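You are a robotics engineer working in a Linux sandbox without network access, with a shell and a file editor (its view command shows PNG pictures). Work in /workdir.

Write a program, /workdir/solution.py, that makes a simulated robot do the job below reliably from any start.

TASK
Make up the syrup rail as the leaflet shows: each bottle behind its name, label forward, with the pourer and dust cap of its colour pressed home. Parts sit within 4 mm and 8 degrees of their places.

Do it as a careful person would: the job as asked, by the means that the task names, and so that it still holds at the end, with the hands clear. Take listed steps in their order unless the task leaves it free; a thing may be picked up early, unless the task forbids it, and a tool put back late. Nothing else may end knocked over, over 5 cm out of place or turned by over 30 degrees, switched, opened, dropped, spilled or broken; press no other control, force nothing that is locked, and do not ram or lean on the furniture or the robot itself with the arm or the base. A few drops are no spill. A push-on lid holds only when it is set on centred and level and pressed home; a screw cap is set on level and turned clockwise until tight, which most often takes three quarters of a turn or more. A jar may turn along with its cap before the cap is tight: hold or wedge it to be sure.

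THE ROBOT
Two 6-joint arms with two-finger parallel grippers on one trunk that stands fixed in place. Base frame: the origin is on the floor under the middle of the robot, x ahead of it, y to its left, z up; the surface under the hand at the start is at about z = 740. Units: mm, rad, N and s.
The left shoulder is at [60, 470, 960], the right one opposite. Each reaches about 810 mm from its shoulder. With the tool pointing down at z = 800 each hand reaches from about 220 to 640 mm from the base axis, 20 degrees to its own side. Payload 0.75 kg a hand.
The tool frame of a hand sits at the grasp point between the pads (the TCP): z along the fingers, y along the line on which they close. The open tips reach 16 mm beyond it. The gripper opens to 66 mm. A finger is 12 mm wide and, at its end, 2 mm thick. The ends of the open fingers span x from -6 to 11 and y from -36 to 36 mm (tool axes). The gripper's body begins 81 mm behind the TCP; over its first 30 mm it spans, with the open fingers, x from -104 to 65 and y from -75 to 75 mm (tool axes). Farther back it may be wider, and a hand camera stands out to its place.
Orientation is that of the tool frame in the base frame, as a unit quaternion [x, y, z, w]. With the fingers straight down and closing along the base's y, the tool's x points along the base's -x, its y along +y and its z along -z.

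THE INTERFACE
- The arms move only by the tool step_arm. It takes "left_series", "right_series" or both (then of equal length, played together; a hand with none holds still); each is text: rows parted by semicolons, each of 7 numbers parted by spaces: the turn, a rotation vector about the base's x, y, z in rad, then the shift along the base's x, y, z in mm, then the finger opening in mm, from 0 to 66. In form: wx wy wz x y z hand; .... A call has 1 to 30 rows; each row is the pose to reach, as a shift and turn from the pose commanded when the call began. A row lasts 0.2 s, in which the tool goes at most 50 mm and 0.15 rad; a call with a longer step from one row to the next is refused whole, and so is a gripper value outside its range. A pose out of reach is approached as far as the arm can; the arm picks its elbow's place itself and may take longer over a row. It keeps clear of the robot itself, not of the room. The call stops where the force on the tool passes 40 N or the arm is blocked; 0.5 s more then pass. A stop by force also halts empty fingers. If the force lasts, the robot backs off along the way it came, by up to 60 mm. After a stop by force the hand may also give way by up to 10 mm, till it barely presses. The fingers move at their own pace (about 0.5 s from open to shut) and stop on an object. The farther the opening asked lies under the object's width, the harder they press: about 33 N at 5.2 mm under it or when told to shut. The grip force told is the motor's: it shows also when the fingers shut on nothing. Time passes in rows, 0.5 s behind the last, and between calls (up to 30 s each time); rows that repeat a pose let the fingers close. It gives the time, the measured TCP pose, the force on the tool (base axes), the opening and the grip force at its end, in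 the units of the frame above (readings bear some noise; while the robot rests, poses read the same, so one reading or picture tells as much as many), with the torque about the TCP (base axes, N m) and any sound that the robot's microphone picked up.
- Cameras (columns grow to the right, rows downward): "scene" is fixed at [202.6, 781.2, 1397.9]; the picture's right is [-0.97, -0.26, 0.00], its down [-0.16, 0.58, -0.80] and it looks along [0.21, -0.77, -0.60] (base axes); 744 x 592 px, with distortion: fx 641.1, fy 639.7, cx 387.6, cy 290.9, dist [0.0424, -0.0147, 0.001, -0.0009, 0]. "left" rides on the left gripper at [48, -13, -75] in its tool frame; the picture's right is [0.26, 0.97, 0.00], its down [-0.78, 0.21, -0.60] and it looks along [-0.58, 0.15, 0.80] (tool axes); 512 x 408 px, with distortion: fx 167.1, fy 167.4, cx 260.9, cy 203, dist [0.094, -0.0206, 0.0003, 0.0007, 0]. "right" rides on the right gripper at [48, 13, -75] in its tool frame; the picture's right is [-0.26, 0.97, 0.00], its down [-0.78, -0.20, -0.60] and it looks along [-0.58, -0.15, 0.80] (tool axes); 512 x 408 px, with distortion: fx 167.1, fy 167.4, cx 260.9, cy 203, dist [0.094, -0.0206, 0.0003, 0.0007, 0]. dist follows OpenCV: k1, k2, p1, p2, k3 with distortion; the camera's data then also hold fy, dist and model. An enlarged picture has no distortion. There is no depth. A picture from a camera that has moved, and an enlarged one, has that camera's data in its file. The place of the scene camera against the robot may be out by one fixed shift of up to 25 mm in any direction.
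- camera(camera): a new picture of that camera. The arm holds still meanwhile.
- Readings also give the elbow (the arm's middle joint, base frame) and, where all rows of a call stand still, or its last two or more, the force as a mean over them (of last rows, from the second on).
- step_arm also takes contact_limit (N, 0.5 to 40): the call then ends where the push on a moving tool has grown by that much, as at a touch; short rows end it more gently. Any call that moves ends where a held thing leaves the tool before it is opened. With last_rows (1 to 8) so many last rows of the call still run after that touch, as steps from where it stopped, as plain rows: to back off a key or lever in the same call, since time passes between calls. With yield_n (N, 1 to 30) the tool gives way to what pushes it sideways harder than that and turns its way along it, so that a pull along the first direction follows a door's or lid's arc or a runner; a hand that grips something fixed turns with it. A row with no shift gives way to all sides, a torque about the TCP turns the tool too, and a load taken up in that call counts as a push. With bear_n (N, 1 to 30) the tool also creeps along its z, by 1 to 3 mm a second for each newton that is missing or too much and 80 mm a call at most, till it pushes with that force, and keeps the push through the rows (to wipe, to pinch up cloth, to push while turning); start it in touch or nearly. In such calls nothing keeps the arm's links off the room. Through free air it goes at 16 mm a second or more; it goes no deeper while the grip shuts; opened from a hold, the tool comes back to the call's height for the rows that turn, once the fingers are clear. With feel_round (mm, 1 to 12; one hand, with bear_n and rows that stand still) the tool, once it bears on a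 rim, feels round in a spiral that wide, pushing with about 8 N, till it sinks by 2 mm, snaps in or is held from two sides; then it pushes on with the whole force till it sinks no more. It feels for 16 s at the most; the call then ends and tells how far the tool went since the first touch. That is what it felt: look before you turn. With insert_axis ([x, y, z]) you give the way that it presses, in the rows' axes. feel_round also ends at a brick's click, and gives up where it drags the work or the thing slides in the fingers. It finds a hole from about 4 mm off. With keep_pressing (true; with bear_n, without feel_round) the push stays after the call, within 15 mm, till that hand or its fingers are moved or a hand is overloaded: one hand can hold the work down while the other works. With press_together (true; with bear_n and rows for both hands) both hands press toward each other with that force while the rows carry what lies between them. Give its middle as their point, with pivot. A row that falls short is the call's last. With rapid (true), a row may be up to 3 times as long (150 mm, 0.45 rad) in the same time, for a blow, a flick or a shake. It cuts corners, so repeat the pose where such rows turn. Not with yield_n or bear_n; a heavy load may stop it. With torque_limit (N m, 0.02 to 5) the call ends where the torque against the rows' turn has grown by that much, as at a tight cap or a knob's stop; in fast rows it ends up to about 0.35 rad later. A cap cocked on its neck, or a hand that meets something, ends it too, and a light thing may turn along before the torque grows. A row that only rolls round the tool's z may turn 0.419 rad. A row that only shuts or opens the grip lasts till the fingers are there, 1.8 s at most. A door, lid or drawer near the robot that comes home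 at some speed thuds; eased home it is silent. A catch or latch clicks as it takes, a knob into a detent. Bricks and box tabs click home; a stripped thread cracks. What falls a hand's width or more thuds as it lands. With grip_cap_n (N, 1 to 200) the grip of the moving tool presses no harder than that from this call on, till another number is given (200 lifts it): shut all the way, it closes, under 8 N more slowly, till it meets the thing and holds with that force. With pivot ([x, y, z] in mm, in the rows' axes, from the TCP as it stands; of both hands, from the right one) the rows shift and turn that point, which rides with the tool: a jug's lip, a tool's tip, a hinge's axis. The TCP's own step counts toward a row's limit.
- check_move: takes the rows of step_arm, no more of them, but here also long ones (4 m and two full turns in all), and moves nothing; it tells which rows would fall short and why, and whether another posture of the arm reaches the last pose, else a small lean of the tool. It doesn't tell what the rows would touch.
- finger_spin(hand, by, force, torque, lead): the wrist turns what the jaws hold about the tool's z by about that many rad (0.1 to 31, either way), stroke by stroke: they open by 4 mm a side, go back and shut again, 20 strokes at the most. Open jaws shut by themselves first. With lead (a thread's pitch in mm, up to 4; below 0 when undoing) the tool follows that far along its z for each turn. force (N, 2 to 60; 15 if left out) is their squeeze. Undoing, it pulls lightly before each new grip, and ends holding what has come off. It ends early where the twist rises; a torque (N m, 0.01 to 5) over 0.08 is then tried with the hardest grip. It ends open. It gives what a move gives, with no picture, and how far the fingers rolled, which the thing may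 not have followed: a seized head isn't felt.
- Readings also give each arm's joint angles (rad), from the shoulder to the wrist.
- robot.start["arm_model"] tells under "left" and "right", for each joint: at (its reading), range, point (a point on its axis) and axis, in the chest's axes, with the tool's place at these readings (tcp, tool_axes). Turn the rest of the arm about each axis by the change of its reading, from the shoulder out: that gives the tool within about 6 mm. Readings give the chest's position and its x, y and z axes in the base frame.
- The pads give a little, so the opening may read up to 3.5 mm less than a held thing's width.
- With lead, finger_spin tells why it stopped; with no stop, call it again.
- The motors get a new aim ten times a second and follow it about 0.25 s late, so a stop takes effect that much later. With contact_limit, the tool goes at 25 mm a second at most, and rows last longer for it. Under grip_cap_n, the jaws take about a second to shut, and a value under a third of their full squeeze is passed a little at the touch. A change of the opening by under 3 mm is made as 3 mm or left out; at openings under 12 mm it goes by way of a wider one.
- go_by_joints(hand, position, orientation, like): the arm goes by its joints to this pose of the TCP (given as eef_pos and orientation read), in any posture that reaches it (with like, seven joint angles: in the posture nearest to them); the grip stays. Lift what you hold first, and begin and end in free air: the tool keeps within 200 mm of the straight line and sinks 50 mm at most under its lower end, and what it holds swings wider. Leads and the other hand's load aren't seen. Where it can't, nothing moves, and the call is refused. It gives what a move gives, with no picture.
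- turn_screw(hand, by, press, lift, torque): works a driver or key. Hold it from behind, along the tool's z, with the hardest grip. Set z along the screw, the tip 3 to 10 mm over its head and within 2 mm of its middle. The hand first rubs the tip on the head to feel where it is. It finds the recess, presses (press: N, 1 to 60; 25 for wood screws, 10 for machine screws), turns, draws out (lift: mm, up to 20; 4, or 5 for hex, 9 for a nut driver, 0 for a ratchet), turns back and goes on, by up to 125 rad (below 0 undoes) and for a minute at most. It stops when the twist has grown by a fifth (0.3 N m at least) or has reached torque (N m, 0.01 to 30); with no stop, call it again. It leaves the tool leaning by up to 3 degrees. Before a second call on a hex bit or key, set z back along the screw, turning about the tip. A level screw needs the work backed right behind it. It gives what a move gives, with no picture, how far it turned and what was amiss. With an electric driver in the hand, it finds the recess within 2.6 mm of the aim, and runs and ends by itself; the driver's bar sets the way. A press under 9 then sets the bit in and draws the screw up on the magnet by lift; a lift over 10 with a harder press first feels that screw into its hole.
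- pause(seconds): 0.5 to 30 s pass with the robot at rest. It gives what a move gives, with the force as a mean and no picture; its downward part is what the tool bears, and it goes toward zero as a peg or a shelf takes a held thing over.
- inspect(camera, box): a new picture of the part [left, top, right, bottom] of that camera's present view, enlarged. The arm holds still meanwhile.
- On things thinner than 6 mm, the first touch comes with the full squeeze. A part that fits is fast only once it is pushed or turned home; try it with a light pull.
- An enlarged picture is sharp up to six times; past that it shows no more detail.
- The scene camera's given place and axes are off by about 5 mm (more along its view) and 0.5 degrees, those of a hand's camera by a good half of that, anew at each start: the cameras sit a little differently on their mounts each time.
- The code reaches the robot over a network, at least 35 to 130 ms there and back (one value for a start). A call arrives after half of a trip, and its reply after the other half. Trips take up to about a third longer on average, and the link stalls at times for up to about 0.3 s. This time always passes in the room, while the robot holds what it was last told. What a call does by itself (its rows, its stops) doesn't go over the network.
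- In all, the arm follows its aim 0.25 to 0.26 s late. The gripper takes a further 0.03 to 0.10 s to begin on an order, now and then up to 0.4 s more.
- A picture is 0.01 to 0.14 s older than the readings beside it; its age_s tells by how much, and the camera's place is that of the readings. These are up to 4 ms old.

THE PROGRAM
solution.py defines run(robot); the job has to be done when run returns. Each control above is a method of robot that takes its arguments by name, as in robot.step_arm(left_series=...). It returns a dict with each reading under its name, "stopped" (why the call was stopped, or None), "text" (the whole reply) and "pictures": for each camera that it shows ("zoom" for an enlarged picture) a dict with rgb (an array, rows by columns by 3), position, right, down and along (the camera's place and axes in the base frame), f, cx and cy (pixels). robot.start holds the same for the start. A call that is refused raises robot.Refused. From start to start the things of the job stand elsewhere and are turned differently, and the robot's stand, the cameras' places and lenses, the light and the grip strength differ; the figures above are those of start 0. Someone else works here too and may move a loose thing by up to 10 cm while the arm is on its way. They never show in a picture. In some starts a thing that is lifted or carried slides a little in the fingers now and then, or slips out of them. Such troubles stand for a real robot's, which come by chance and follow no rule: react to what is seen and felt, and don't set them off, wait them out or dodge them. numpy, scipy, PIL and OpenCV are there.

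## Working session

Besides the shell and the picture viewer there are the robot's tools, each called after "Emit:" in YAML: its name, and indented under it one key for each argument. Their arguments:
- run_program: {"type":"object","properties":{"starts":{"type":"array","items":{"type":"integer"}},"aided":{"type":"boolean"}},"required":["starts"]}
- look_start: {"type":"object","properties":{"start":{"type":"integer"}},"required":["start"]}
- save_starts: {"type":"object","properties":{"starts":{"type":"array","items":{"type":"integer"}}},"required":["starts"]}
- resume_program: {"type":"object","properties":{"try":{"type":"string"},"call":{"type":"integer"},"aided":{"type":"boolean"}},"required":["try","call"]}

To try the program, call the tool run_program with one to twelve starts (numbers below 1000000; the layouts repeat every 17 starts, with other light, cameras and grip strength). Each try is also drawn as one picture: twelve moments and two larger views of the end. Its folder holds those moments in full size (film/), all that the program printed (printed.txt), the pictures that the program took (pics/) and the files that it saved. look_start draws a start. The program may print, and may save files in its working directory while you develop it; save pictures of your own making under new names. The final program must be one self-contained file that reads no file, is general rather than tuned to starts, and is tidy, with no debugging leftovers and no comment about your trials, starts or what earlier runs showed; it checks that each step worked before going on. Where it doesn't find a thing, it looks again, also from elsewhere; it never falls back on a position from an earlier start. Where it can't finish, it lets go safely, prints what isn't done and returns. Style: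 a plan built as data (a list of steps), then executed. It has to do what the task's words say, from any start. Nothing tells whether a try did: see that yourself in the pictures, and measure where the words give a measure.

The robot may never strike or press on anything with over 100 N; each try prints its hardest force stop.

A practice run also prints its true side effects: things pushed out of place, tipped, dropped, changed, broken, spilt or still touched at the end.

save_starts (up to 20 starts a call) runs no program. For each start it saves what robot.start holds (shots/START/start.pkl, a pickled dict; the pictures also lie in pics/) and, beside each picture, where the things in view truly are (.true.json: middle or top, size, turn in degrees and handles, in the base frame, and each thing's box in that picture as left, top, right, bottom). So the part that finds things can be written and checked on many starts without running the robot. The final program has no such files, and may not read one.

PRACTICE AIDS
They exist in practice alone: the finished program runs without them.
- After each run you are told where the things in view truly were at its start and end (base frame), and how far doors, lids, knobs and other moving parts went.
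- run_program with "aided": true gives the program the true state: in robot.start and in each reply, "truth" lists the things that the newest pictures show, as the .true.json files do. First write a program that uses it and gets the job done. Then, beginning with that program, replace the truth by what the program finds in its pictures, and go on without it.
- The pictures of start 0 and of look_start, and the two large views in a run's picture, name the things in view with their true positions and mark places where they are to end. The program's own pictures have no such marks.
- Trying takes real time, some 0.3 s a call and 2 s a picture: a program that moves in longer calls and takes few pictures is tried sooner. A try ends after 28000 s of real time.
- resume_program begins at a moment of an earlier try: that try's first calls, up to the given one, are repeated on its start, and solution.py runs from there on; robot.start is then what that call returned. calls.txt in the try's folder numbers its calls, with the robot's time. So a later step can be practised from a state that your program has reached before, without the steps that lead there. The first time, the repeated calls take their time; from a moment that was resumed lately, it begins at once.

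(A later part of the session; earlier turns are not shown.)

```bash
cd /workdir; cat src/c_view.py src/d_arm.py
```

```text
# ---------------------------------------------------------------- pictures

HUES = {"green": 2.15, "yellow": 0.82, "red": -0.02, "purple": -1.55, "blue": -2.48}
PALEST = {"green": 0.05, "yellow": 0.12, "red": 0.17, "purple": 0.05, "blue": 0.05}
EDGES = np.array([(0, 1, 0), (1, 1, 0.25), (0, 0, 0.7), (1, 2, 0), (0, 4, 1.2), (0, 1, 0.6)])
CHROMA = np.float32([[1, -0.5, -0.5], [0, 0.866, -0.866], [0, 0, 0]])


def chroma(rgb, hue):
    return rgb @ np.float32(level(hue) @ CHROMA)


def tinted(rgb, colour):
    along, across = chroma(rgb, HUES[colour]), chroma(rgb, HUES[colour] + np.pi / 2)
    return (along > np.maximum(PALEST[colour], 0.22 * rgb.max(-1))) & (np.abs(across) < 0.3 * along)


def darkness(rgb):
    return np.clip((0.58 - rgb.min(-1)) / 0.15, -1, 1)


def camera_pose(picture):
    u, _, v = np.linalg.svd(np.array([picture[k] for k in ("right", "down", "along")], float).T)
    return frame(picture["position"], u @ v)


class View:
    """A picture in shares of the table's white, with its camera's pose and what blocks its sight."""

    def __init__(self, picture, pose, white):
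        self.rgb = cv2.GaussianBlur(picture["rgb"] / np.float32(white), (0, 0), 0.7)
        self.pose, self.size = pose, np.array(self.rgb.shape[1::-1])
        self.focal = np.array([picture["f"], picture.get("fy", picture["f"])])
        self.centre = np.array([picture["cx"], picture["cy"]])
        self.lens = picture.get("dist")
        self.blind, self.stacks = np.zeros(self.rgb.shape[:2], bool), {}

    @property
    def eye(self):
        return self.pose[:3, 3]

    def bent(self, x, y):
        if self.lens is None:
            return np.stack([x, y], -1)
        k1, k2, p1, p2, k3 = self.lens
        r2 = np.minimum(x * x + y * y, 3.6)
        gain = 1 + r2 * (k1 + r2 * (k2 + r2 * k3))
        return np.stack([x * gain + 2 * p1 * x * y + p2 * (r2 + 2 * x * x),
                         y * gain + 2 * p2 * x * y + p1 * (r2 + 2 * y * y)], -1)

    def pixels(self, points):
        local = (np.asarray(points, float) - self.eye) @ self.pose[:3, :3]
        depth = np.maximum(local[..., 2], 1e-2)
        return self.bent(local[..., 0] / depth, local[..., 1] / depth) * self.focal + self.centre

    def rays(self, pixels):
        flat = wanted = (np.asarray(pixels, float) - self.centre) / self.focal
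        for _ in range(10):
            flat = flat + 0.85 * (wanted - self.bent(flat[..., 0], flat[..., 1]))
        return unit(np.insert(flat, 2, 1.0, axis=-1) @ self.pose[:3, :3].T)

    def ground(self, pixels, height):
        rays = self.rays(pixels)
        return self.eye + rays * ((height - self.eye[2]) / np.minimum(rays[..., 2:], -1e-3))

    def at(self, image, pixels):
        """The nearest values of an image, zero outside it."""
        index = np.clip(pixels + 0.5, 0, self.size - 1).astype(int)
        within = (pixels > 1).all(-1) & (pixels < self.size - 2).all(-1)
        values = image[index[..., 1], index[..., 0]]
        return values * within.reshape(within.shape + (1,) * (image.ndim - 2))

    def paint(self, shape, pose, look=None, grow=0):
        mask = np.zeros(self.rgb.shape[:2], np.uint8)
        for hull in shape.hulls(look):
            points = apply(pose, hull)
            if self.lens is not None and len(points) < 20:
                shares = np.linspace(0, 1, 6)[:, None, None, None]
                points = (points[:, None] * shares + points * (1 - shares)).reshape(-1, 3)
            points = points[(points - self.eye) @ self.pose[:3, 2] > 3]
            if len(points) > 2:
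                corners = cv2.convexHull((np.clip(self.pixels(points), -4e3, 4e3) * 8).astype(np.int32))
                cv2.fillConvexPoly(mask, corners, 1, shift=3)
                if grow:
                    cv2.polylines(mask, [corners], True, 1, 2 * grow, shift=3)
        return mask > 0

    def hidden(self, things, grow=2):
        """Where the fingers or any of these things lie in the picture, with a rim of grow mm."""
        return np.any([self.blind] + [self.paint(thing.shape, thing.pose, grow=int(1 + grow * self.scale(thing.middle)))
                                      for thing in things], 0)

    def scale(self, point):
        """Pixels for each mm at a point."""
        return self.focal[0] / max(norm(point - self.eye), 60)

    def faces(self, point):
        return unit(point - self.eye) @ self.pose[:3, 2] > 0.4

    def layers(self, colour):
        """Darkness, the strength of a colour (of brass if none is given), and three tones."""
        if colour not in self.stacks:
            self.stacks[colour] = np.dstack([-self.rgb.min(2), chroma(self.rgb, HUES[colour or "yellow"]), np.sqrt(self.rgb)])
        return self.stacks[colour]

    def trace(self, shape, pose, sunk=-np.inf):
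        """The outline above the height sunk: points in the room and in the picture, normals and looks."""
        rows = shape.outline(apply(inverse(pose), self.eye))
        rows = rows[rows[:, 2] > sunk]
        points = apply(pose, rows[:, :3])
        pixels = self.pixels(points)
        along, out = (self.pixels(points + 0.1 * rows[:, k:k + 3] @ pose[:3, :3].T) - pixels
                      for k in (3, 6))
        normals = unit(along[:, ::-1] * [1, -1])
        normals *= np.where((normals * out).sum(1) < 0, -1, 1)[:, None]
        return points, pixels, normals, rows[:, 9].astype(int)

    def slopes(self, points, normals, middle):
        """By how many pixels an outline moves outward for each mm of shift and each rad of turn about middle."""
        moves = self.pixels(points[:, None] + 0.01 * np.eye(3)) - self.pixels(points)[:, None]
        slopes = 100 * (moves * normals[:, None]).sum(2)
        return np.c_[slopes, np.cross(points - middle, slopes)]


class Fit:
    """A shape laid onto the edges in a picture, by a search about a guess and then by least squares.

    spread: how far the shift (mm) and the turn (rad) may lie from the guess, along the given axes.
    """

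    def __init__(self, view, shape, guess, spread, colour=None, search=0.0, blind=False, sunk=-np.inf, axes=np.eye(3)):
        self.view, self.shape, self.pose, self.guess, self.sunk = view, shape, guess, guess, sunk
        self.open = ~(view.blind | blind)
        axes = np.kron(np.eye(2), axes)
        self.prior = axes / np.repeat(spread, 6 // len(spread)) ** 2 @ axes.T
        self.found = self.seen = self.match = 0.0
        self.weight = self.prior
        sight = apply(guess, shape.middle) - view.eye
        self.near = view.scale(view.eye + sight) > 1.2
        self.layers = view.layers(colour)
        self.slack = max(1.2, 0.25 * view.scale(view.eye + sight))
        if not view.faces(view.eye + sight):
            return
        reach = 2.5 * self.search(sight, search / norm(sight)) if search else 0.0
        for length in np.geomspace(max(reach, 4 * self.slack), 1.6 * self.slack, 6):
            self.settle(length)

    def trace(self, pose):
        """The outline; from afar, without the fine edges of shiny things."""
        outline = self.view.trace(self.shape, pose, self.sunk)
        return [column[(outline[3] != SHINY) | self.near] for column in outline]

    def strength(self, looks, drops):
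        """How strong edges are: by the drop in their look's layer or, from near by, by any change of tone."""
        layer, gain, any_edge = EDGES[looks].T
        own = drops[:, np.arange(len(looks)), layer.astype(int)]
        return np.maximum(gain * own, self.near * any_edge * norm(drops[..., 2:]))

    def search(self, sight, angle):
        """Tries turns about the eye and other distances; gives the step between tries in pixels."""
        view, best = self.view, -1.0
        span = norm(view.pixels(view.eye + sight + unit(np.cross(sight, view.pose[:3, 1])) * norm(sight) * angle)
                    - view.pixels(view.eye + sight))
        count = int(np.clip(span / 1.5, 2, 12))
        step = span / count
        soft = cv2.GaussianBlur(self.layers, (0, 0), max(0.5 * step, 0.7))
        slopes = np.stack([cv2.Sobel(soft, -1, k, 1 - k, ksize=1, scale=-max(step, 1.5) / 2) for k in (1, 0)], -1)
        across = unit(np.cross(sight, view.pose[:3, 1]))
        steps = np.linspace(-angle, angle, 2 * count + 1)
        turns = rot((steps[:, None, None] * across + steps[:, None] * np.cross(unit(sight), across)).reshape(-1, 3))
        rolls = (0,) if self.prior[5, 5] > 1000 or isinstance(self.shape, Turned) else (-0.06, -0.03, 0, 0.03, 0.06)
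        middle = view.eye + sight
        for roll, farther in itertools.product(rolls, np.clip(angle, 0, 0.06) * np.array([0, -0.7, 0.7])):
            pose = frame(middle + sight * farther, rot(unit(sight) * roll)) @ shifted(self.guess, -middle)
            points, _, normals, looks = (a[::max(1, len(a) // 120)] for a in self.trace(pose))
            pixels = view.pixels(view.eye + (points - view.eye) @ np.swapaxes(turns, 1, 2))
            index = np.clip(pixels + 0.5, 0, view.size - 1).astype(int)
            strength = self.strength(looks, np.einsum("tplk,pk->tpl", slopes[index[..., 1], index[..., 0]], normals))
            scores = (strength / (strength + 0.08) * view.at(self.open, pixels)).sum(1) / max(len(points), 1)
            if scores.max() > best:
                best = scores.max()
                self.pose = frame(view.eye, turns[scores.argmax()]) @ shifted(pose, -view.eye)
        return step

    def settle(self, length):
        """Finds each edge within length pixels of the outline and moves the shape to them."""
        view = self.view
        points, pixels, normals, looks = self.trace(self.pose)
        shown = view.at(self.open, pixels + normals * 2) & view.at(self.open, pixels - normals * 2)
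        self.seen = shown.sum() / max(len(shown), 1)
        if shown.sum() < 8:
            self.found = self.match = 0.0
            return
        points, pixels, normals, looks = (a[shown] for a in (points, pixels, normals, looks))
        steps = np.arange(-length - 1.5, length + 1.6, 0.5)
        grids = [np.float32(pixels + aside * normals[:, ::-1] * [1, -1] + steps[:, None, None] * normals) for aside in (-1.5, 0, 1.5)]
        values = sum(cv2.remap(self.layers, grid, None, cv2.INTER_LINEAR, borderMode=cv2.BORDER_REPLICATE) for grid in grids) / 3
        strength, steps = self.strength(looks, values[:-4] - values[4:]).T, steps[2:-2]
        peak = np.clip((strength * np.exp(-0.5 * (steps / length) ** 2)).argmax(1), 1, len(steps) - 2)
        a, b, c = (strength[np.arange(len(peak)), peak + k] for k in (-1, 0, 1))
        misses = steps[peak] + 0.5 * np.clip(0.5 * (a - c) / np.minimum(a - 2 * b + c, -1e-6), -1, 1)
        trust = (np.maximum(b, 0) / (np.maximum(b, 0) + 0.04)) ** 2 * (b + 0.1 * np.abs(b) >= np.maximum(a, c))
        middle = apply(self.pose, self.shape.middle)
        slopes = view.slopes(points, normals, middle)
        off = np.r_[middle - apply(self.guess, self.shape.middle), rotvec(self.pose[:3, :3] @ self.guess[:3, :3].T)]
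        change = np.zeros(6)
        for _ in range(6):
            weights = trust / (1 + ((misses - slopes @ change) / (length / 2.5)) ** 2) ** 2
            self.weight = (slopes.T * weights) @ slopes + self.prior
            change = np.linalg.solve(self.weight, (slopes.T * weights) @ misses - self.prior @ off)
        self.pose = frame(middle + change[:3], rot(change[3:])) @ shifted(self.pose, -middle)
        self.found = float(((trust > 0.25) & (np.abs(misses - slopes @ change) < self.slack)).sum())
        self.match = self.found / len(points)
        self.last = points, pixels, normals, looks, misses - slopes @ change, trust  #dev

# ---------------------------------------------------------------- arms

STIFFNESS = np.array([200.0, 265.0, 227.0, 55.0, 115.0, 10.0])


class Trouble(Exception):
    """A step that did not go as it should."""


def straight(hand, start, goal):
    """Joint angles along the straight way between two tool poses."""
    count = int(max(norm(goal[:3, 3] - start[:3, 3]) / 15, norm(rotvec(goal[:3, :3] @ start[:3, :3].T)) / 0.1)) + 1
    path = solve(hand, between(start, goal, np.arange(count + 1) / count))
    if not usable(path[1:], -0.06).all() or np.abs(np.diff(path, axis=0)).max() > 1:
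        raise Trouble("the straight way is out of reach")
    return path[1:]


class Arm:
    """One arm with its camera. Angles and poses are true ones: readings plus measured offsets.

    part is what its fingers hold, and held is that part's pose in the tool's frame.
    """

    def __init__(self, robot, hand):
        self.robot, self.hand, self.offsets = robot, hand, np.zeros(6)
        self.opening, self.load, self.cast, self.sounds = 66.0, 0.0, np.ones(3), ""
        self.part = self.held = None
        self.learned, self.doubts = np.zeros((2, 6)), np.tile(np.diag([0.004, 0.002]) ** 2, (6, 1, 1))
        self.read(robot.start)
        self.aim = self.reading + self.lead(self.reading, 0)
        self.wide = robot.start["pictures"][hand]
        self.mount = inverse(self.tool) @ camera_pose(self.wide)

    @property
    def joints(self):
        return self.reading + self.offsets

    @property
    def tool(self):
        return forward(self.hand, self.joints)

    @property
    def balls(self):
        """Balls that fill the hand and what it holds."""
        if self.part is None:
            return hand_balls(self.hand, self.opening)
        return np.vstack([hand_balls(self.hand, self.gap), part_balls(self.part.shape, self.held)])

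    def read(self, reply):
        """Takes the joint angles from a reply, sharpened by its finer reading of the tool."""
        hand = self.hand
        q = np.delete(reply[hand + "_joint angles"], 2).astype(float)
        tool, points, axes = chain(hand, q)
        turned = Rotation.from_quat(reply[hand + "_orientation"]).as_matrix() @ tool[:3, :3].T
        slopes = np.c_[np.cross(axes, tool[:3, 3] - points) / 0.12, axes / 0.0008].T
        miss = np.r_[(reply[hand + "_eef_pos"] - tool[:3, 3]) / 0.12, rotvec(turned) / 0.0008]
        self.reading = q + np.linalg.solve(slopes.T @ slopes + np.eye(6) / 0.0006 ** 2, slopes.T @ miss)
        self.gap, self.force = reply[hand + "_finger_gap"], np.array(reply[hand + "_force"], float)
        self.stopped = reply.get("stopped")
        self.sounds += str(reply.get("heard", ""))

    def call(self, control, **arguments):
        try:
            return getattr(self.robot, control)(**arguments)
        except self.robot.Refused as refusal:
            raise Trouble(f"{control} was refused: {refusal}") from None

    def lead(self, q, direction, push=0.0):
        """How far the command has to lie ahead of each joint: for weight, friction and a push down."""
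        tool, points, _ = chain(self.hand, q)
        wrist = levers(self.hand, q, points[..., 3, :], -UP)
        hand = levers(self.hand, q, tool[..., :3, 3], -UP) - wrist
        sag = wrist * [0, 0.048, 0.023, 0, 0, 0] + hand * [0, 0.008, 0.010, 0.04, 0.019, 0]
        friction = np.array([2.2, 8.3, 7.3, 2.2, 4.4, 2.2]) / 1000 + np.abs(wrist) * [0, 0.022, 0, 0, 0, 0]
        bias, extra = self.learned
        return np.maximum(friction + extra, 0) * direction + bias - sag + (wrist + hand) * (push - self.load) / STIFFNESS

    def rows_between(self, a, b, length, angle):
        tools = forward(self.hand, a + np.linspace(0, 1, 9)[:, None] * (b - a))
        shift = norm(np.diff(tools[:, :3, 3], axis=0)).max()
        spin = norm(rotvec(tools[1:, :3, :3] @ np.swapaxes(tools[:-1, :3, :3], 1, 2))).max()
        n = int(max(8 * shift / length, 8 * spin / angle, np.abs(b - a).max() / 0.2)) + 1
        return a + np.arange(1, n + 1)[:, None] / n * (b - a)

    def send(self, commands, **options):
        """Plays joint commands as rows of step_arm; gives the reason if they were stopped."""
        commands = np.vstack([self.rows_between(a, b, 47, 0.14)
                              for a, b in zip(np.vstack([self.aim, commands]), commands)])
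        for first in range(0, len(commands), 30):
            part = commands[first:first + 30]
            origin, tools = forward(self.hand, self.aim), forward(self.hand, part)
            rows = np.c_[rotvec(tools[:, :3, :3] @ origin[:3, :3].T), tools[:, :3, 3] - origin[:3, 3],
                         np.full(len(part), self.opening)]
            series = ";".join(" ".join(f"{v:.5f}" for v in row) for row in rows)
            self.read(self.call("step_arm", **{self.hand + "_series": series}, **options))
            self.aim = part[-1]
            if self.stopped or np.abs(self.reading - self.aim).max() > 0.2:
                self.aim = self.reading
                return self.stopped or "it fell short"
        return None

    def follow(self, path, pace=32.0, free=True, ease=False, **options):
        """Goes through a list of joint angles at about pace mm a row; free, it touches nothing."""
        start, commands = self.reading, [self.aim]
        path = np.vstack([start, np.asarray(path) - self.offsets])
        for a, b in zip(path, path[1:]):
            direction = np.clip((b - a) / 0.0015, -1, 1)
            rows = self.rows_between(a, b, pace, min(pace / 290, 0.11))
            commands += list(rows + self.lead(rows, direction))
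        last, rest = commands[-1], commands[-2] - commands[-1]
        shares = 0.6 ** np.arange(1, 12 if ease else 2)
        tail = [last + rest * share for share in shares if np.abs(rest).max() * share > 0.0007]
        stopped = self.send(commands[1:-1] + tail + [last, last, path[-1] + self.lead(path[-1], 0)], **options)
        if stopped:
            raise Trouble(f"the {self.hand} arm stopped: {stopped}")
        if free:
            self.learn(path[-1] - self.reading, direction, norm(self.reading - start))

    def learn(self, misses, direction, way):
        """Corrects each joint's bias and friction by how far it missed its goal: a Kalman filter."""
        self.doubts += np.diag([0.0004 + 0.004 * min(way, 0.7), 0.0003 + 0.001 * min(way, 0.7)]) ** 2
        for k in np.flatnonzero(np.abs(direction) == 1):
            slope = np.array([1, direction[k]])
            gain = self.doubts[k] @ slope / (slope @ self.doubts[k] @ slope + 0.002 ** 2)
            self.learned[:, k] += gain * np.clip(misses[k], -0.012, 0.012)
            self.doubts[k] -= np.outer(gain, slope @ self.doubts[k])

    def bear(self, goal, forces):
        """Aims at a pose while pushing straight down with one force after the other."""
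        q = solve(self.hand, goal) - self.offsets
        direction = np.sign(solve(self.hand, shifted(goal, -UP)) - self.offsets - q)
        return self.send([q + self.lead(q, direction, force) for force in forces])

    def move(self, goal, within=None, pace=16.0, **options):
        """Goes straight to a pose; with within, it eases in and corrects until its tip is that near."""
        tip = np.zeros(3) if self.part is None else self.held[:3, 3]
        for _ in range(4 if within else 1):
            self.follow(straight(self.hand, self.tool, goal), pace, ease=bool(within), **options)
            if not within or norm((apply(self.tool, tip) - apply(goal, tip)) * [1, 1, 0.5]) < within:
                break

    def grip(self, opening, **options):
        self.opening = opening
        self.send(np.tile(self.aim, (3, 1)), **options)
        return self.gap

    def look(self, points=None):
        """A picture from the hand, enlarged to hold the given points if there are any."""
        if points is None:
            picture = self.call("camera", camera=self.hand)["pictures"][self.hand]
        else:
            wide = self.view(self.wide, self.tool)
            pixels = np.clip(wide.pixels(points), 0, wide.size)
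            low, high = pixels.min(0), pixels.max(0)
            half = wide.size * np.clip(((high - low) / wide.size).max(), 1 / 6, 0.98) / 2
            middle = np.clip((low + high) / 2, half, wide.size - half)
            box = [int(round(v)) for v in np.r_[middle - half, middle + half]]
            picture = self.call("inspect", camera=self.hand, box=box)["pictures"]["zoom"]
        bright = np.percentile((picture["rgb"][::4, ::4] / self.cast).min(2), 90)
        return self.view(picture, self.tool, self.cast * max(bright, 130))

    def view(self, picture, tool, white=1):
        view = View(picture, tool @ self.mount, white)
        view.blind = view.paint(Fingers(self.gap), tool, grow=int(3 + view.focal[0] / 150))
        return view

    def balance(self):
        """Takes the camera's colour cast from the white table."""
        view = self.look()
        pixels = view.pixels(FIELD[30:110:2, 80:250:2] + UP * TABLE)
        colours = view.at(view.rgb, pixels)[view.at(~view.blind, pixels)]
        white = self.cast * np.median(colours[colours.min(1) >= np.median(colours.min(1))], 0)
        self.cast = white / white.mean()

    def find_fingers(self):
        """How well the fingers' edges were found, and where they say that the camera sits."""
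        fingers = Fingers(self.gap)
        view = self.look(apply(self.tool, np.vstack(fingers.sides([(14, 14, -8), (-14, 0, -8), (0, 0, 30)]))))
        view.blind[:] = False
        fit = Fit(view, fingers, self.tool, (6, 0.0003), search=8)
        return fit.match, inverse(fit.pose) @ view.pose


def calibrate(arms, sightings, rail):
    """Joint offsets, camera tilts and the rail's pose that best explain the rail's sightings."""

    def unpack(x):
        return (frame(rail[:3, 3] + [x[0], x[1], 0], turn(2, x[2]) @ rail[:3, :3]),
                dict(zip(HANDS, x[3:].reshape(2, 9))))

    def misses(x):
        pose, errors = unpack(x)
        result = [x[3:] / np.tile([0.01, 0.01, 0.01, 0.03, 0.03, 0.04, 0.005, 0.005, 0.005], 2), x[:3] / [300, 300, 1]]
        for hand, reading, seen, root in sightings:
            camera = forward(hand, reading + errors[hand][:6]) @ frame(0 * UP, rot(errors[hand][6:])) @ arms[hand].mount
            found = camera @ seen
            result.append(root @ np.r_[apply(found, RAIL.middle) - apply(pose, RAIL.middle), rotvec(found[:3, :3] @ pose[:3, :3].T)])
        return np.concatenate(result)

    x = least_squares(misses, np.zeros(21), loss="soft_l1", x_scale=np.r_[1, 1, [0.003] * 19]).x
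    return unpack(x)


def sighting(hand, reading, fit):
    """What calibrate needs of a fit of the rail: its doubt includes the play in the arm."""
    lever = np.cross(np.eye(3), apply(fit.pose, RAIL.middle) - fit.view.eye).T
    play = np.block([[np.eye(3) * 0.7, lever * 0.006], [np.zeros((3, 3)), np.eye(3) * 0.006]])
    doubt = np.linalg.inv(fit.weight) + play @ play.T
    return hand, reading, inverse(fit.view.pose) @ fit.pose, np.linalg.inv(np.linalg.cholesky(doubt))
```

```bash
cd /workdir; cat src/e_plan.py src/f_find.py
```

```text
# ---------------------------------------------------------------- planning

BODY = ((-822, -900, -14), (178, 900, 946))
FINGER_BALLS = [(x, y, z, r) for xs, y, z, r in (((-1, 6), 1, 14.5, 1.5), ((-3, 6), 3, 6, 3), ((-5.5, 6.5), 6, -4, 5),
                                                ((-8, 7), 11, -18, 8), ((-12, 10), 15, -35, 11),
                                                ((-17, 14), 18, -55, 13)) for x in xs]
BODY_BALLS = [(x, y, -88, 23) for x in (-20, 10) for y in (-58, -29, 0, 29, 58)] + [
    (35, 0, -108, 22), (-12, 0, -125, 42), (-55, 0, -120, 28), (-92, 0, -117, 36), (0, 0, -165, 42), (0, 0, -200, 42)]


def hand_balls(hand, opening):
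    """Balls that fill the hand, as rows of x, y, z and radius in the tool's frame."""
    finger = np.array(FINGER_BALLS) + [0, opening / 2, 0, 0]
    return np.vstack([finger, finger * [1, -1, 1, 1], BODY_BALLS, (50, 14 * SIDE[hand], -89, 20)])


def part_balls(shape, pose):
    balls = []
    for low, high, radius in shape.rods:
        size = min(radius, (high - low) / 2, 10)
        heights = np.linspace(low + size, high - size, int((high - low) / 22) + 2)
        for centre in ring(8 if radius > size else 1) * (radius - size):
            balls += [np.r_[apply(pose, centre + UP * z), size + 1] for z in heights]
    return np.array(balls)


class Space:
    """What one arm has to keep clear of: the table, the robot, things, and zones given by two corners."""

    def __init__(self, hand, things, zones):
        self.hand = hand
        self.boxes = [(inverse(thing.pose @ frame(thing.shape.middle)), thing.shape.size / 2)
                      for thing in things if not isinstance(thing, Part)]
        self.boxes += [(frame(-np.add(low, high) / 2), np.subtract(high, low) / 2) for low, high in [BODY] + zones]
        rods = [np.r_[apply(thing.pose, UP * (low + high) / 2), thing.pose[:3, 2], radius, (high - low) / 2]
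                for thing in things if isinstance(thing, Part) for low, high, radius in thing.shape.rods]
        rods += [np.r_[SHOULDER[h], UP, 100, 70] for h in HANDS]
        rods.append(np.r_[150, 560 * SIDE[hand], 1250, UP, 230, 230])
        self.rods = np.array(rods)

    def distance(self, points):
        """From points to the nearest thing other than the table."""
        flat = points.reshape(-1, 3)
        middle = (flat.min(0) + flat.max(0)) / 2
        rods = self.rods[(np.abs(self.rods[:, :3] - middle) - (flat.max(0) - middle)).max(1)
                         < norm(self.rods[:, 6:]) + 90]
        along = flat @ rods[:, 3:6].T - (rods[:, :3] * rods[:, 3:6]).sum(1)
        square = (flat ** 2).sum(1)[:, None] - 2 * flat @ rods[:, :3].T + (rods[:, :3] ** 2).sum(1)
        out, beyond = np.sqrt(np.maximum(square - along ** 2, 0)) - rods[:, 6], np.abs(along) - rods[:, 7]
        nearest = np.where((out > 0) & (beyond > 0), np.hypot(out, beyond), np.maximum(out, beyond)).min(1, initial=90)
        for pose, half in self.boxes:
            if norm(np.maximum(np.abs(apply(pose, middle)) - half, 0)) > norm(flat.max(0) - middle) + 90:
                continue
            beyond = np.abs(apply(pose, flat)) - half
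            nearest = np.minimum(nearest, norm(np.maximum(beyond, 0)) + np.minimum(beyond.max(1), 0))
        return nearest.reshape(points.shape[:-1])

    def room(self, q, balls):
        """The least clearance in each posture; the fingertips may come close to what lies under them."""
        tool, points, _ = chain(self.hand, q)
        elbow, wrist = points[:, 2:3], points[:, 3:4]
        centres = np.concatenate([apply(tool, balls[:, :3]), wrist + (elbow - wrist) * np.c_[[0.2, 0.4, 0.6]]], 1)
        radii = np.r_[balls[:, 3], [42] * 3]
        centres[..., 2] += np.where(radii < 4, 8, 0)
        return (np.minimum(self.distance(centres), centres[..., 2] - TABLE) - radii).min(1)

    def route(self, start, goal, balls, upright=None):
        """A short list of postures from start to goal; upright is a tool direction to keep up."""
        hand = self.hand
        ends = forward(hand, np.array([start, goal]))
        poses = forward(hand, start + np.c_[[0, 0.2, 0.4, 0.6, 0.8, 1]] * (goal - start))
        if upright is not None:
            for pose in poses:
                pose[:3, :3] = swing(pose[:3, :3] @ upright, UP) @ pose[:3, :3]
        inward = -level(heading(poses[:, :3, 3] - SHOULDER[hand]))
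        ahead = np.array([-1.0, 0, 0])
        nodes = solve(hand, np.vstack([shifted(poses, UP * up + away) for up in (0, 35, 80, 130, 190)
                                       for away in (0, inward * 60, inward * 140, inward * -70, ahead * 90)]))
        nodes = nodes[usable(nodes)]
        end_room = self.room(np.array([start, goal]), balls)
        for margin in (20, 9):
            def clear(q):
                tools = forward(hand, q)
                needed = end_room - 1.5 + 0.15 * norm(tools[:, None, :3, 3] - ends[:, :3, 3])
                fine = self.room(q, balls) > np.minimum(needed.min(1), margin)
                return fine if upright is None else fine & (tools[:, 2, :3] @ upright > np.cos(0.2))

            path = shortest(hand, np.vstack([start, goal, nodes[clear(nodes)]]), clear)
            if path is not None:
                return path
        raise Trouble("no clear way was found")


def shortest(hand, nodes, clear):
    """The cheapest way from the first node to the second, checking only the edges that it needs."""
    places = forward(hand, nodes)[:, :3, 3]
    lengths = norm(places[:, None] - places) + 90 * np.abs(nodes[:, None] - nodes).max(2)
    costs, checked = lengths + 40, set()
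    for _ in range(2500):
        total, before = dijkstra(costs, indices=1, return_predecessors=True)
        if total[0] > 1e5:
            break
        path = [0]
        while path[-1] != 1:
            path.append(before[path[-1]])
        for i, j in zip(path, path[1:]):
            if (i, j) not in checked:
                shares = np.linspace(0, 1, int(lengths[i, j] / 14) + 3)[1:-1, None]
                if not clear(nodes[i] + shares * (nodes[j] - nodes[i])).all():
                    costs[i, j] = costs[j, i] = 1e6
                    break
                checked.add((i, j))
        else:
            return nodes[path[1:]]
    return None


SPINS = 24
SPUN = frame(0 * UP, turn(2, np.arange(SPINS) * 2 * np.pi / SPINS))
STANDOFF, LIFT, LEG_COST = 60.0, 20.0, 4.0


def backed(tool, by):
    return tool @ frame(-UP * by)


def hold_costs(space, tools, opening, sink):
    """How awkward it is to come to each tool pose with open fingers and to lift there; inf where it can't be done."""
    stages = np.array([tools, backed(tools, STANDOFF / 2), backed(tools, STANDOFF), shifted(tools, UP * (sink + LIFT))])
    q = solve(space.hand, stages)
    with np.errstate(invalid="ignore"):
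        fine = usable(q, 0.03).all(0) & (np.abs(q - q[0]).max((0, -1)) < 0.8) & (tools[..., 2, 2] < 0.1)
    costs = np.full(fine.shape, np.inf)
    if fine.any():
        q = q[:, fine]
        room = space.room(q.reshape(-1, 6), hand_balls(space.hand, opening)).reshape(4, -1).min(0)
        ends = np.maximum(1 - np.minimum(q - JOINT_LOW, JOINT_HIGH - q) / 0.3, 0) ** 2
        strain = 1.5 * ends.sum(2).max(0) + 3 * np.maximum(1 - q[0, :, 2], 0) + 0.15 * np.abs(q[0][:, [3, 5]]).sum(1)
        costs[fine] = np.where(room > 3, strain + np.maximum(18 - room, 0) ** 2 / 45, np.inf)
    return costs


def placing(pose, held, tool, keyed):
    """The tool pose nearest to tool that brings a held part to pose; keyed, in its turn about its axis too."""
    axes = swing(tool[:3, :3] @ held[:3, 2], pose[:3, 2]) @ tool[:3, :3]
    if keyed:
        axes = pose[:3, :3] @ held[:3, :3].T
    return frame(pose[:3, 3] - axes @ held[:3, 3], axes)


class Itinerary:
    """The cheapest way of a part to its home: in one hold, or set down on the way and taken anew.

    stops: pairs of a place where it may be set down and what that costs.
    """

    def __init__(self, part, spaces, stops):
        self.part, self.spaces = part, spaces
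        self.places = [Place(part.pose, sink=part.place.sink), part.home] + [place for place, _ in stops]
        tolls = np.array([np.inf, np.inf] + [toll for _, toll in stops])
        self.grips = part.kind.grips + part.kind.fallen * (not part.upright)
        self.holds = list(itertools.product(spaces, self.grips))
        self.costs = np.stack([self.costs_at(place) for place in self.places], 1)
        costs = self.costs if part.kind is BOTTLES else self.costs.min(2, keepdims=True)
        steps = np.arange(costs.shape[2])
        costs = costs[:, :, (steps[:, None] + steps) % len(steps)]
        extras = LEG_COST + np.array([grip.cost for _, grip in self.holds])[:, None]
        self.onward = np.full((len(self.places), len(steps)), np.inf)
        for _ in range(4):
            self.onward[1, 0] = 0.0
            carried = extras + (costs + self.onward[:, None]).min((1, 3))
            self.onward = tolls[:, None] + (costs + carried[:, None, :, None]).min((0, 2))
        self.onward[1, 0] = 0.0
        totals = self.costs[:, 0] + carried
        hold, spin = np.unravel_index(totals.argmin(), totals.shape)
        self.cost, (self.hand, self.grip) = totals[hold, spin], self.holds[hold]
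        self.held = inverse(SPUN[spin] @ self.grip.tool)

    def costs_at(self, place):
        grips = self.grips
        tools = place.pose @ SPUN @ np.array([grip.tool for grip in grips])[:, None]
        openings = np.array([grip.opening for grip in grips])
        costs = np.zeros((len(self.spaces), len(grips), SPINS))
        for (k, space), opening in itertools.product(enumerate(self.spaces.values()), set(openings)):
            costs[k, openings == opening] = hold_costs(space, tools[openings == opening], opening, place.sink)
        return costs.reshape(-1, SPINS)

    def next_stop(self, held, failed):
        """The best place for the part as it now lies in the hand, and its pose there; None if there is none."""
        best = (np.inf, None)
        for place, onward in sorted(zip(self.places, self.onward), key=lambda entry: entry[1].min()):
            if onward.min() < best[0] and place not in failed:
                poses = place.pose @ SPUN
                totals = onward + hold_costs(self.spaces[self.hand], poses @ inverse(held), self.grip.opening, place.sink)
                if totals.min() < best[0]:
                    best = (totals.min(), (place, poses[totals.argmin()]))
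        return best[1]

# ---------------------------------------------------------------- finding things

CELL, TABLE_DEPTH = 4.0, 580.0
FIELD = np.stack(np.meshgrid(np.arange(180, 860, CELL), np.arange(-760, 760, CELL), [0.0], indexing="ij"), -1)[:, :, 0]


def on_field(image, points):
    index = np.clip((points[..., :2] - FIELD[0, 0, :2]) / CELL + 0.5, 0, np.array(image.shape) - 1).astype(int)
    return image[index[..., 0], index[..., 1]]


def from_above(views, heights, measure, without=(), top=None):
    """A measure of the colour all over the field at some heights: its mean over the views, 0 where unseen.

    With top, only what is seen against the white table counts.
    """
    points = FIELD + UP * (TABLE + np.reshape(heights, (-1, 1, 1, 1)))
    total, count = 0.0, 0.3
    for view in views:
        pixels = view.pixels(points)
        shown = view.at(~view.hidden(without), pixels)
        if top is not None:
            behind = view.eye + (points - view.eye) * (view.eye[2] - TABLE) / np.maximum(view.eye[2] - points[..., 2:], 1)
            shown &= (on_field(top, behind) > 0) & (top > 0)
        total, count = total + shown * view.at(measure(view.rgb), pixels), count + shown
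    return np.float32(total / count)


def blurred(image, width):
    return cv2.GaussianBlur(image, (0, 0), width / CELL)


def peaks(image, least, spacing):
    """The field's points where an image is highest, best first."""
    image, found = image.copy(), []
    while image.max() > least and len(found) < 16:
        found.append(FIELD[np.unravel_index(image.argmax(), image.shape)] + UP * TABLE)
        image[norm(FIELD[..., :2] - found[-1][:2]) < spacing] = least
    return found


def flat(pose, height):
    """The same pose set level at a height."""
    return frame(np.r_[pose[:2, 3], height], turn(2, heading(pose[:3, 0])))


def bar_guesses(image, size):
    """Likely poses of a bar that lies across the table and is high in the image, the likeliest first."""
    (length, width), guesses = np.array(size[:2]) / 2, []
    span = np.arange(-62, 63) * CELL
    window = np.stack(np.meshgrid(span, span, [0.0], indexing="ij"), -1)[:, :, 0]
    for yaw in np.radians(np.arange(-132, -47, 3)):
        x, y, _ = np.moveaxis(window @ turn(2, yaw), -1, 0)
        within, beyond, beside = np.abs(x) < length, np.abs(np.abs(x) - length - 20) < 14, np.abs(y) < width
        areas = (within & beside, within & (np.abs(y - width - 18) < 12), within & (np.abs(y + width + 22) < 12), beyond & beside)
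        bar, back, front, ends = (cv2.filter2D(image, -1, np.float32(a / a.sum()), borderType=cv2.BORDER_CONSTANT) for a in areas)
        score = 2.2 * bar - 1.5 * np.maximum(back, front) - 0.7 * ends
        i = np.unravel_index(score.argmax(), score.shape)
        guesses.append((score[i], frame(FIELD[i] + UP * TABLE, turn(2, yaw))))
    guesses.sort(key=lambda guess: -guess[0])
    return [pose for k, (_, pose) in enumerate(guesses)
            if all(norm(pose[:3, 3] - other[:3, 3]) > 30 for _, other in guesses[:k])][:3]


def find_holder(views, shape, without, least):
    """The pose of the rail or the block, or None."""
    height = shape.size[2]
    for guess in bar_guesses(from_above(views, height, darkness, without)[0], shape.size):
        guess = shifted(guess, UP * height)
        near = sorted((view for view in views if view.at(~view.blind, view.pixels(guess[:3, 3]))),
                      key=lambda view: norm(view.eye - guess[:3, 3]))[:4]
        fits = []
        for view in near:
            blind = view.hidden(without)
            fit = Fit(view, shape, guess, (30, 0.1), search=35, blind=blind)
            fits += [fit] + [Fit(view, shape, fit.pose @ frame(hole), (10, 0.05), search=8, blind=blind) for hole in shape.holes[[1, 3]]]
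        fits = [fit for fit in fits if fit.match > least and fit.seen > 0.45]
        if fits:
            return flat(max(fits, key=lambda fit: fit.match * fit.seen ** 0.3).pose, TABLE + height)
    return None


def find_top(views, rail):
    """How far each point of the field lies inside the edge of the white table on which the rail stands."""
    white = cv2.erode(np.uint8(from_above(views, 0, darkness)[0] < -0.4), np.ones((5, 5), np.uint8))
    _, labels = cv2.connectedComponents(white)
    around = (np.abs(apply(inverse(rail), FIELD))[..., :2] < RAIL.size[:2] / 2 + 150).all(-1)
    cells = np.argwhere(np.isin(labels, labels[around & (white > 0)]))[:, ::-1]
    back = cells[:, 1].min() + TABLE_DEPTH / CELL
    top = np.zeros_like(white)
    corners = [[cells[:, 0].min(), back], [cells[:, 0].max(), back]]
    cv2.fillConvexPoly(top, cv2.convexHull(np.int32(np.r_[cells, corners])), 1)
    return cv2.distanceTransform(top, cv2.DIST_L2, 3) * CELL


def find_leaflet(views, rail):
    """The pose of the leaflet: the leaning plane behind the rail on which all views show the same print."""
    prints = []
    for view in views:
        grey, shown = view.rgb.mean(2), np.float32(~view.blind)
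        paper = cv2.GaussianBlur(grey * shown, (0, 0), 6) / (cv2.GaussianBlur(shown, (0, 0), 6) + 1e-3)
        prints.append(np.clip(cv2.GaussianBlur(grey - paper, (0, 0), 1), -0.15, 0.15) * shown)

    def agreement(foot, yaw, reach, step):
        pose = frame(foot, turn(2, yaw)) @ LEAFLET.lean
        across = np.arange(-reach, reach + 1, step)
        points = apply(pose, np.stack(np.meshgrid(across, [0.0], np.arange(15, 295, 9), indexing="ij"), -1)[:, 0])
        values = np.array([view.at(image, view.pixels(points)) for view, image in zip(views, prints)])
        columns = np.cbrt((values.sum(0) ** 2 - (values ** 2).sum(0)).sum(1))
        width = int(LEAFLET.size[0] / step)
        sums = np.convolve(columns, np.hanning(width + 2)[1:-1] ** 0.2, "valid") * step
        return sums.max(), apply(pose, [across[sums.argmax()] + (width - 1) * step / 2, 0, 0]), yaw

    best = max((agreement([rail[0, 3] + behind, 0, TABLE], yaw, 450, 12) for behind in range(40, 280, 12)
                for yaw in np.radians(np.arange(-110, -69, 4))), key=lambda entry: entry[0])
    _, foot, yaw = max((agreement(best[1] + [behind, 0, 0], best[2] + yaw, 270, 4) for behind in range(-8, 9, 4)
                        for yaw in np.radians(np.arange(-3, 4))), key=lambda entry: entry[0])
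    return frame(foot, turn(2, yaw)) @ LEAFLET.lean


def bottle_guesses(views, without, top):
    return peaks(blurred(from_above(views, (15, 45, 75), darkness, without, top).mean(0), 14), 0.3, 48)


def agreed(fits):
    """The place on which fits from several views agree."""
    weights = [np.linalg.inv(np.linalg.inv(fit.weight)[:3, :3] + 4 * np.eye(3)) for fit in fits]
    return np.linalg.solve(sum(weights), sum(w @ fit.pose[:3, 3] for w, fit in zip(weights, fits)))


def read_label(fits, colour):
    """How much of a label of this colour shows on a fitted bottle, its heading and the doubt of that."""
    angles, evidence = np.radians(np.arange(360)), np.zeros(360)
    for fit in fits:
        view, normals = fit.view, level(angles) @ swing(UP, fit.pose[:3, 2]).T
        points = fit.pose[:3, 3] + 25 * normals + np.multiply.outer([42, 45, 58, 75, 79], fit.pose[:3, 2])[:, None]
        across = view.eye - fit.pose[:3, 3]
        across -= fit.pose[:3, 2] * (across @ fit.pose[:3, 2])
        facing = (unit(across - 25 * normals) * normals).sum(1)
        pixels = view.pixels(points)
        shown = view.at(fit.open, pixels)
        share = (tinted(view.at(view.rgb, pixels), colour) & shown).sum(0) / np.maximum(shown.sum(0), 1)
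        evidence += np.clip(facing - 0.25, 0, 1) * (shown.sum(0) > 1) * (2 * share - 1) * view.scale(points[2, 0])
    scores = (np.abs(wrap(angles[:, None] - angles)) < LABEL_SPAN) @ evidence
    scale = np.abs(evidence).max() + 1e-6
    best = angles[scores.argmax()]
    misses = wrap(angles[scores >= scores.max() - 0.8 * scale] - best)
    return np.maximum(evidence, 0).sum() / scale, best + (misses.max() + misses.min()) / 2, np.ptp(misses) / 2 + 0.01


def recognise(view, part, places, blind):
    """The score, place and pose of the best of some ways in which a part may rest in the middle of a view."""
    look, size = GLASS if part.kind is BOTTLES else TINT, part.shape.length / 12
    shows = np.uint8((darkness(view.rgb) > 0 if look == GLASS else tinted(view.rgb, part.colour)) & ~blind)
    if look == GLASS:
        shows = cv2.morphologyEx(cv2.morphologyEx(shows, cv2.MORPH_CLOSE, np.ones((3, 3))), cv2.MORPH_OPEN, np.ones((11, 11)))
    count, labels, stats, centres = cv2.connectedComponentsWithStats(shows)
    if count < 2:
        return 0.0, None, None
    label = 1 + (stats[1:, 4] / (1 + (norm(centres[1:] - view.size / 2) / 100) ** 2)).argmax()
    shows, tries = labels == label, []

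    def overlap(pose):
        model = view.paint(part.shape, pose, look) & ~blind
        return (model & shows).sum() / (model | shows).sum()

    for place in places:
        pose = place.pose
        for _ in range(3):
            model = np.argwhere(view.paint(part.shape, pose, look) & ~blind)
            if len(model):
                a, b = view.ground([model.mean(0)[::-1], centres[label]], apply(pose, part.shape.middle)[2])
                pose = shifted(pose, b - a)
        if place.base is None or norm(pose[:3, 3] - place.pose[:3, 3]) < 15:
            tries.append((overlap(pose), place, pose))
    results = [(0.0, None, None)]
    for _, place, pose in sorted(tries, key=lambda entry: -entry[0])[:8]:
        spread = (size + 2.5, size + 2.5, 2.5, 0.03, 0.03, 0.15)
        fit = Fit(view, part.shape, pose, spread, part.colour, size, blind, place.sunk)
        results.append((min(overlap(fit.pose), 0.9) * fit.match, place, fit.pose))
    return max(results, key=lambda result: result[0])
```

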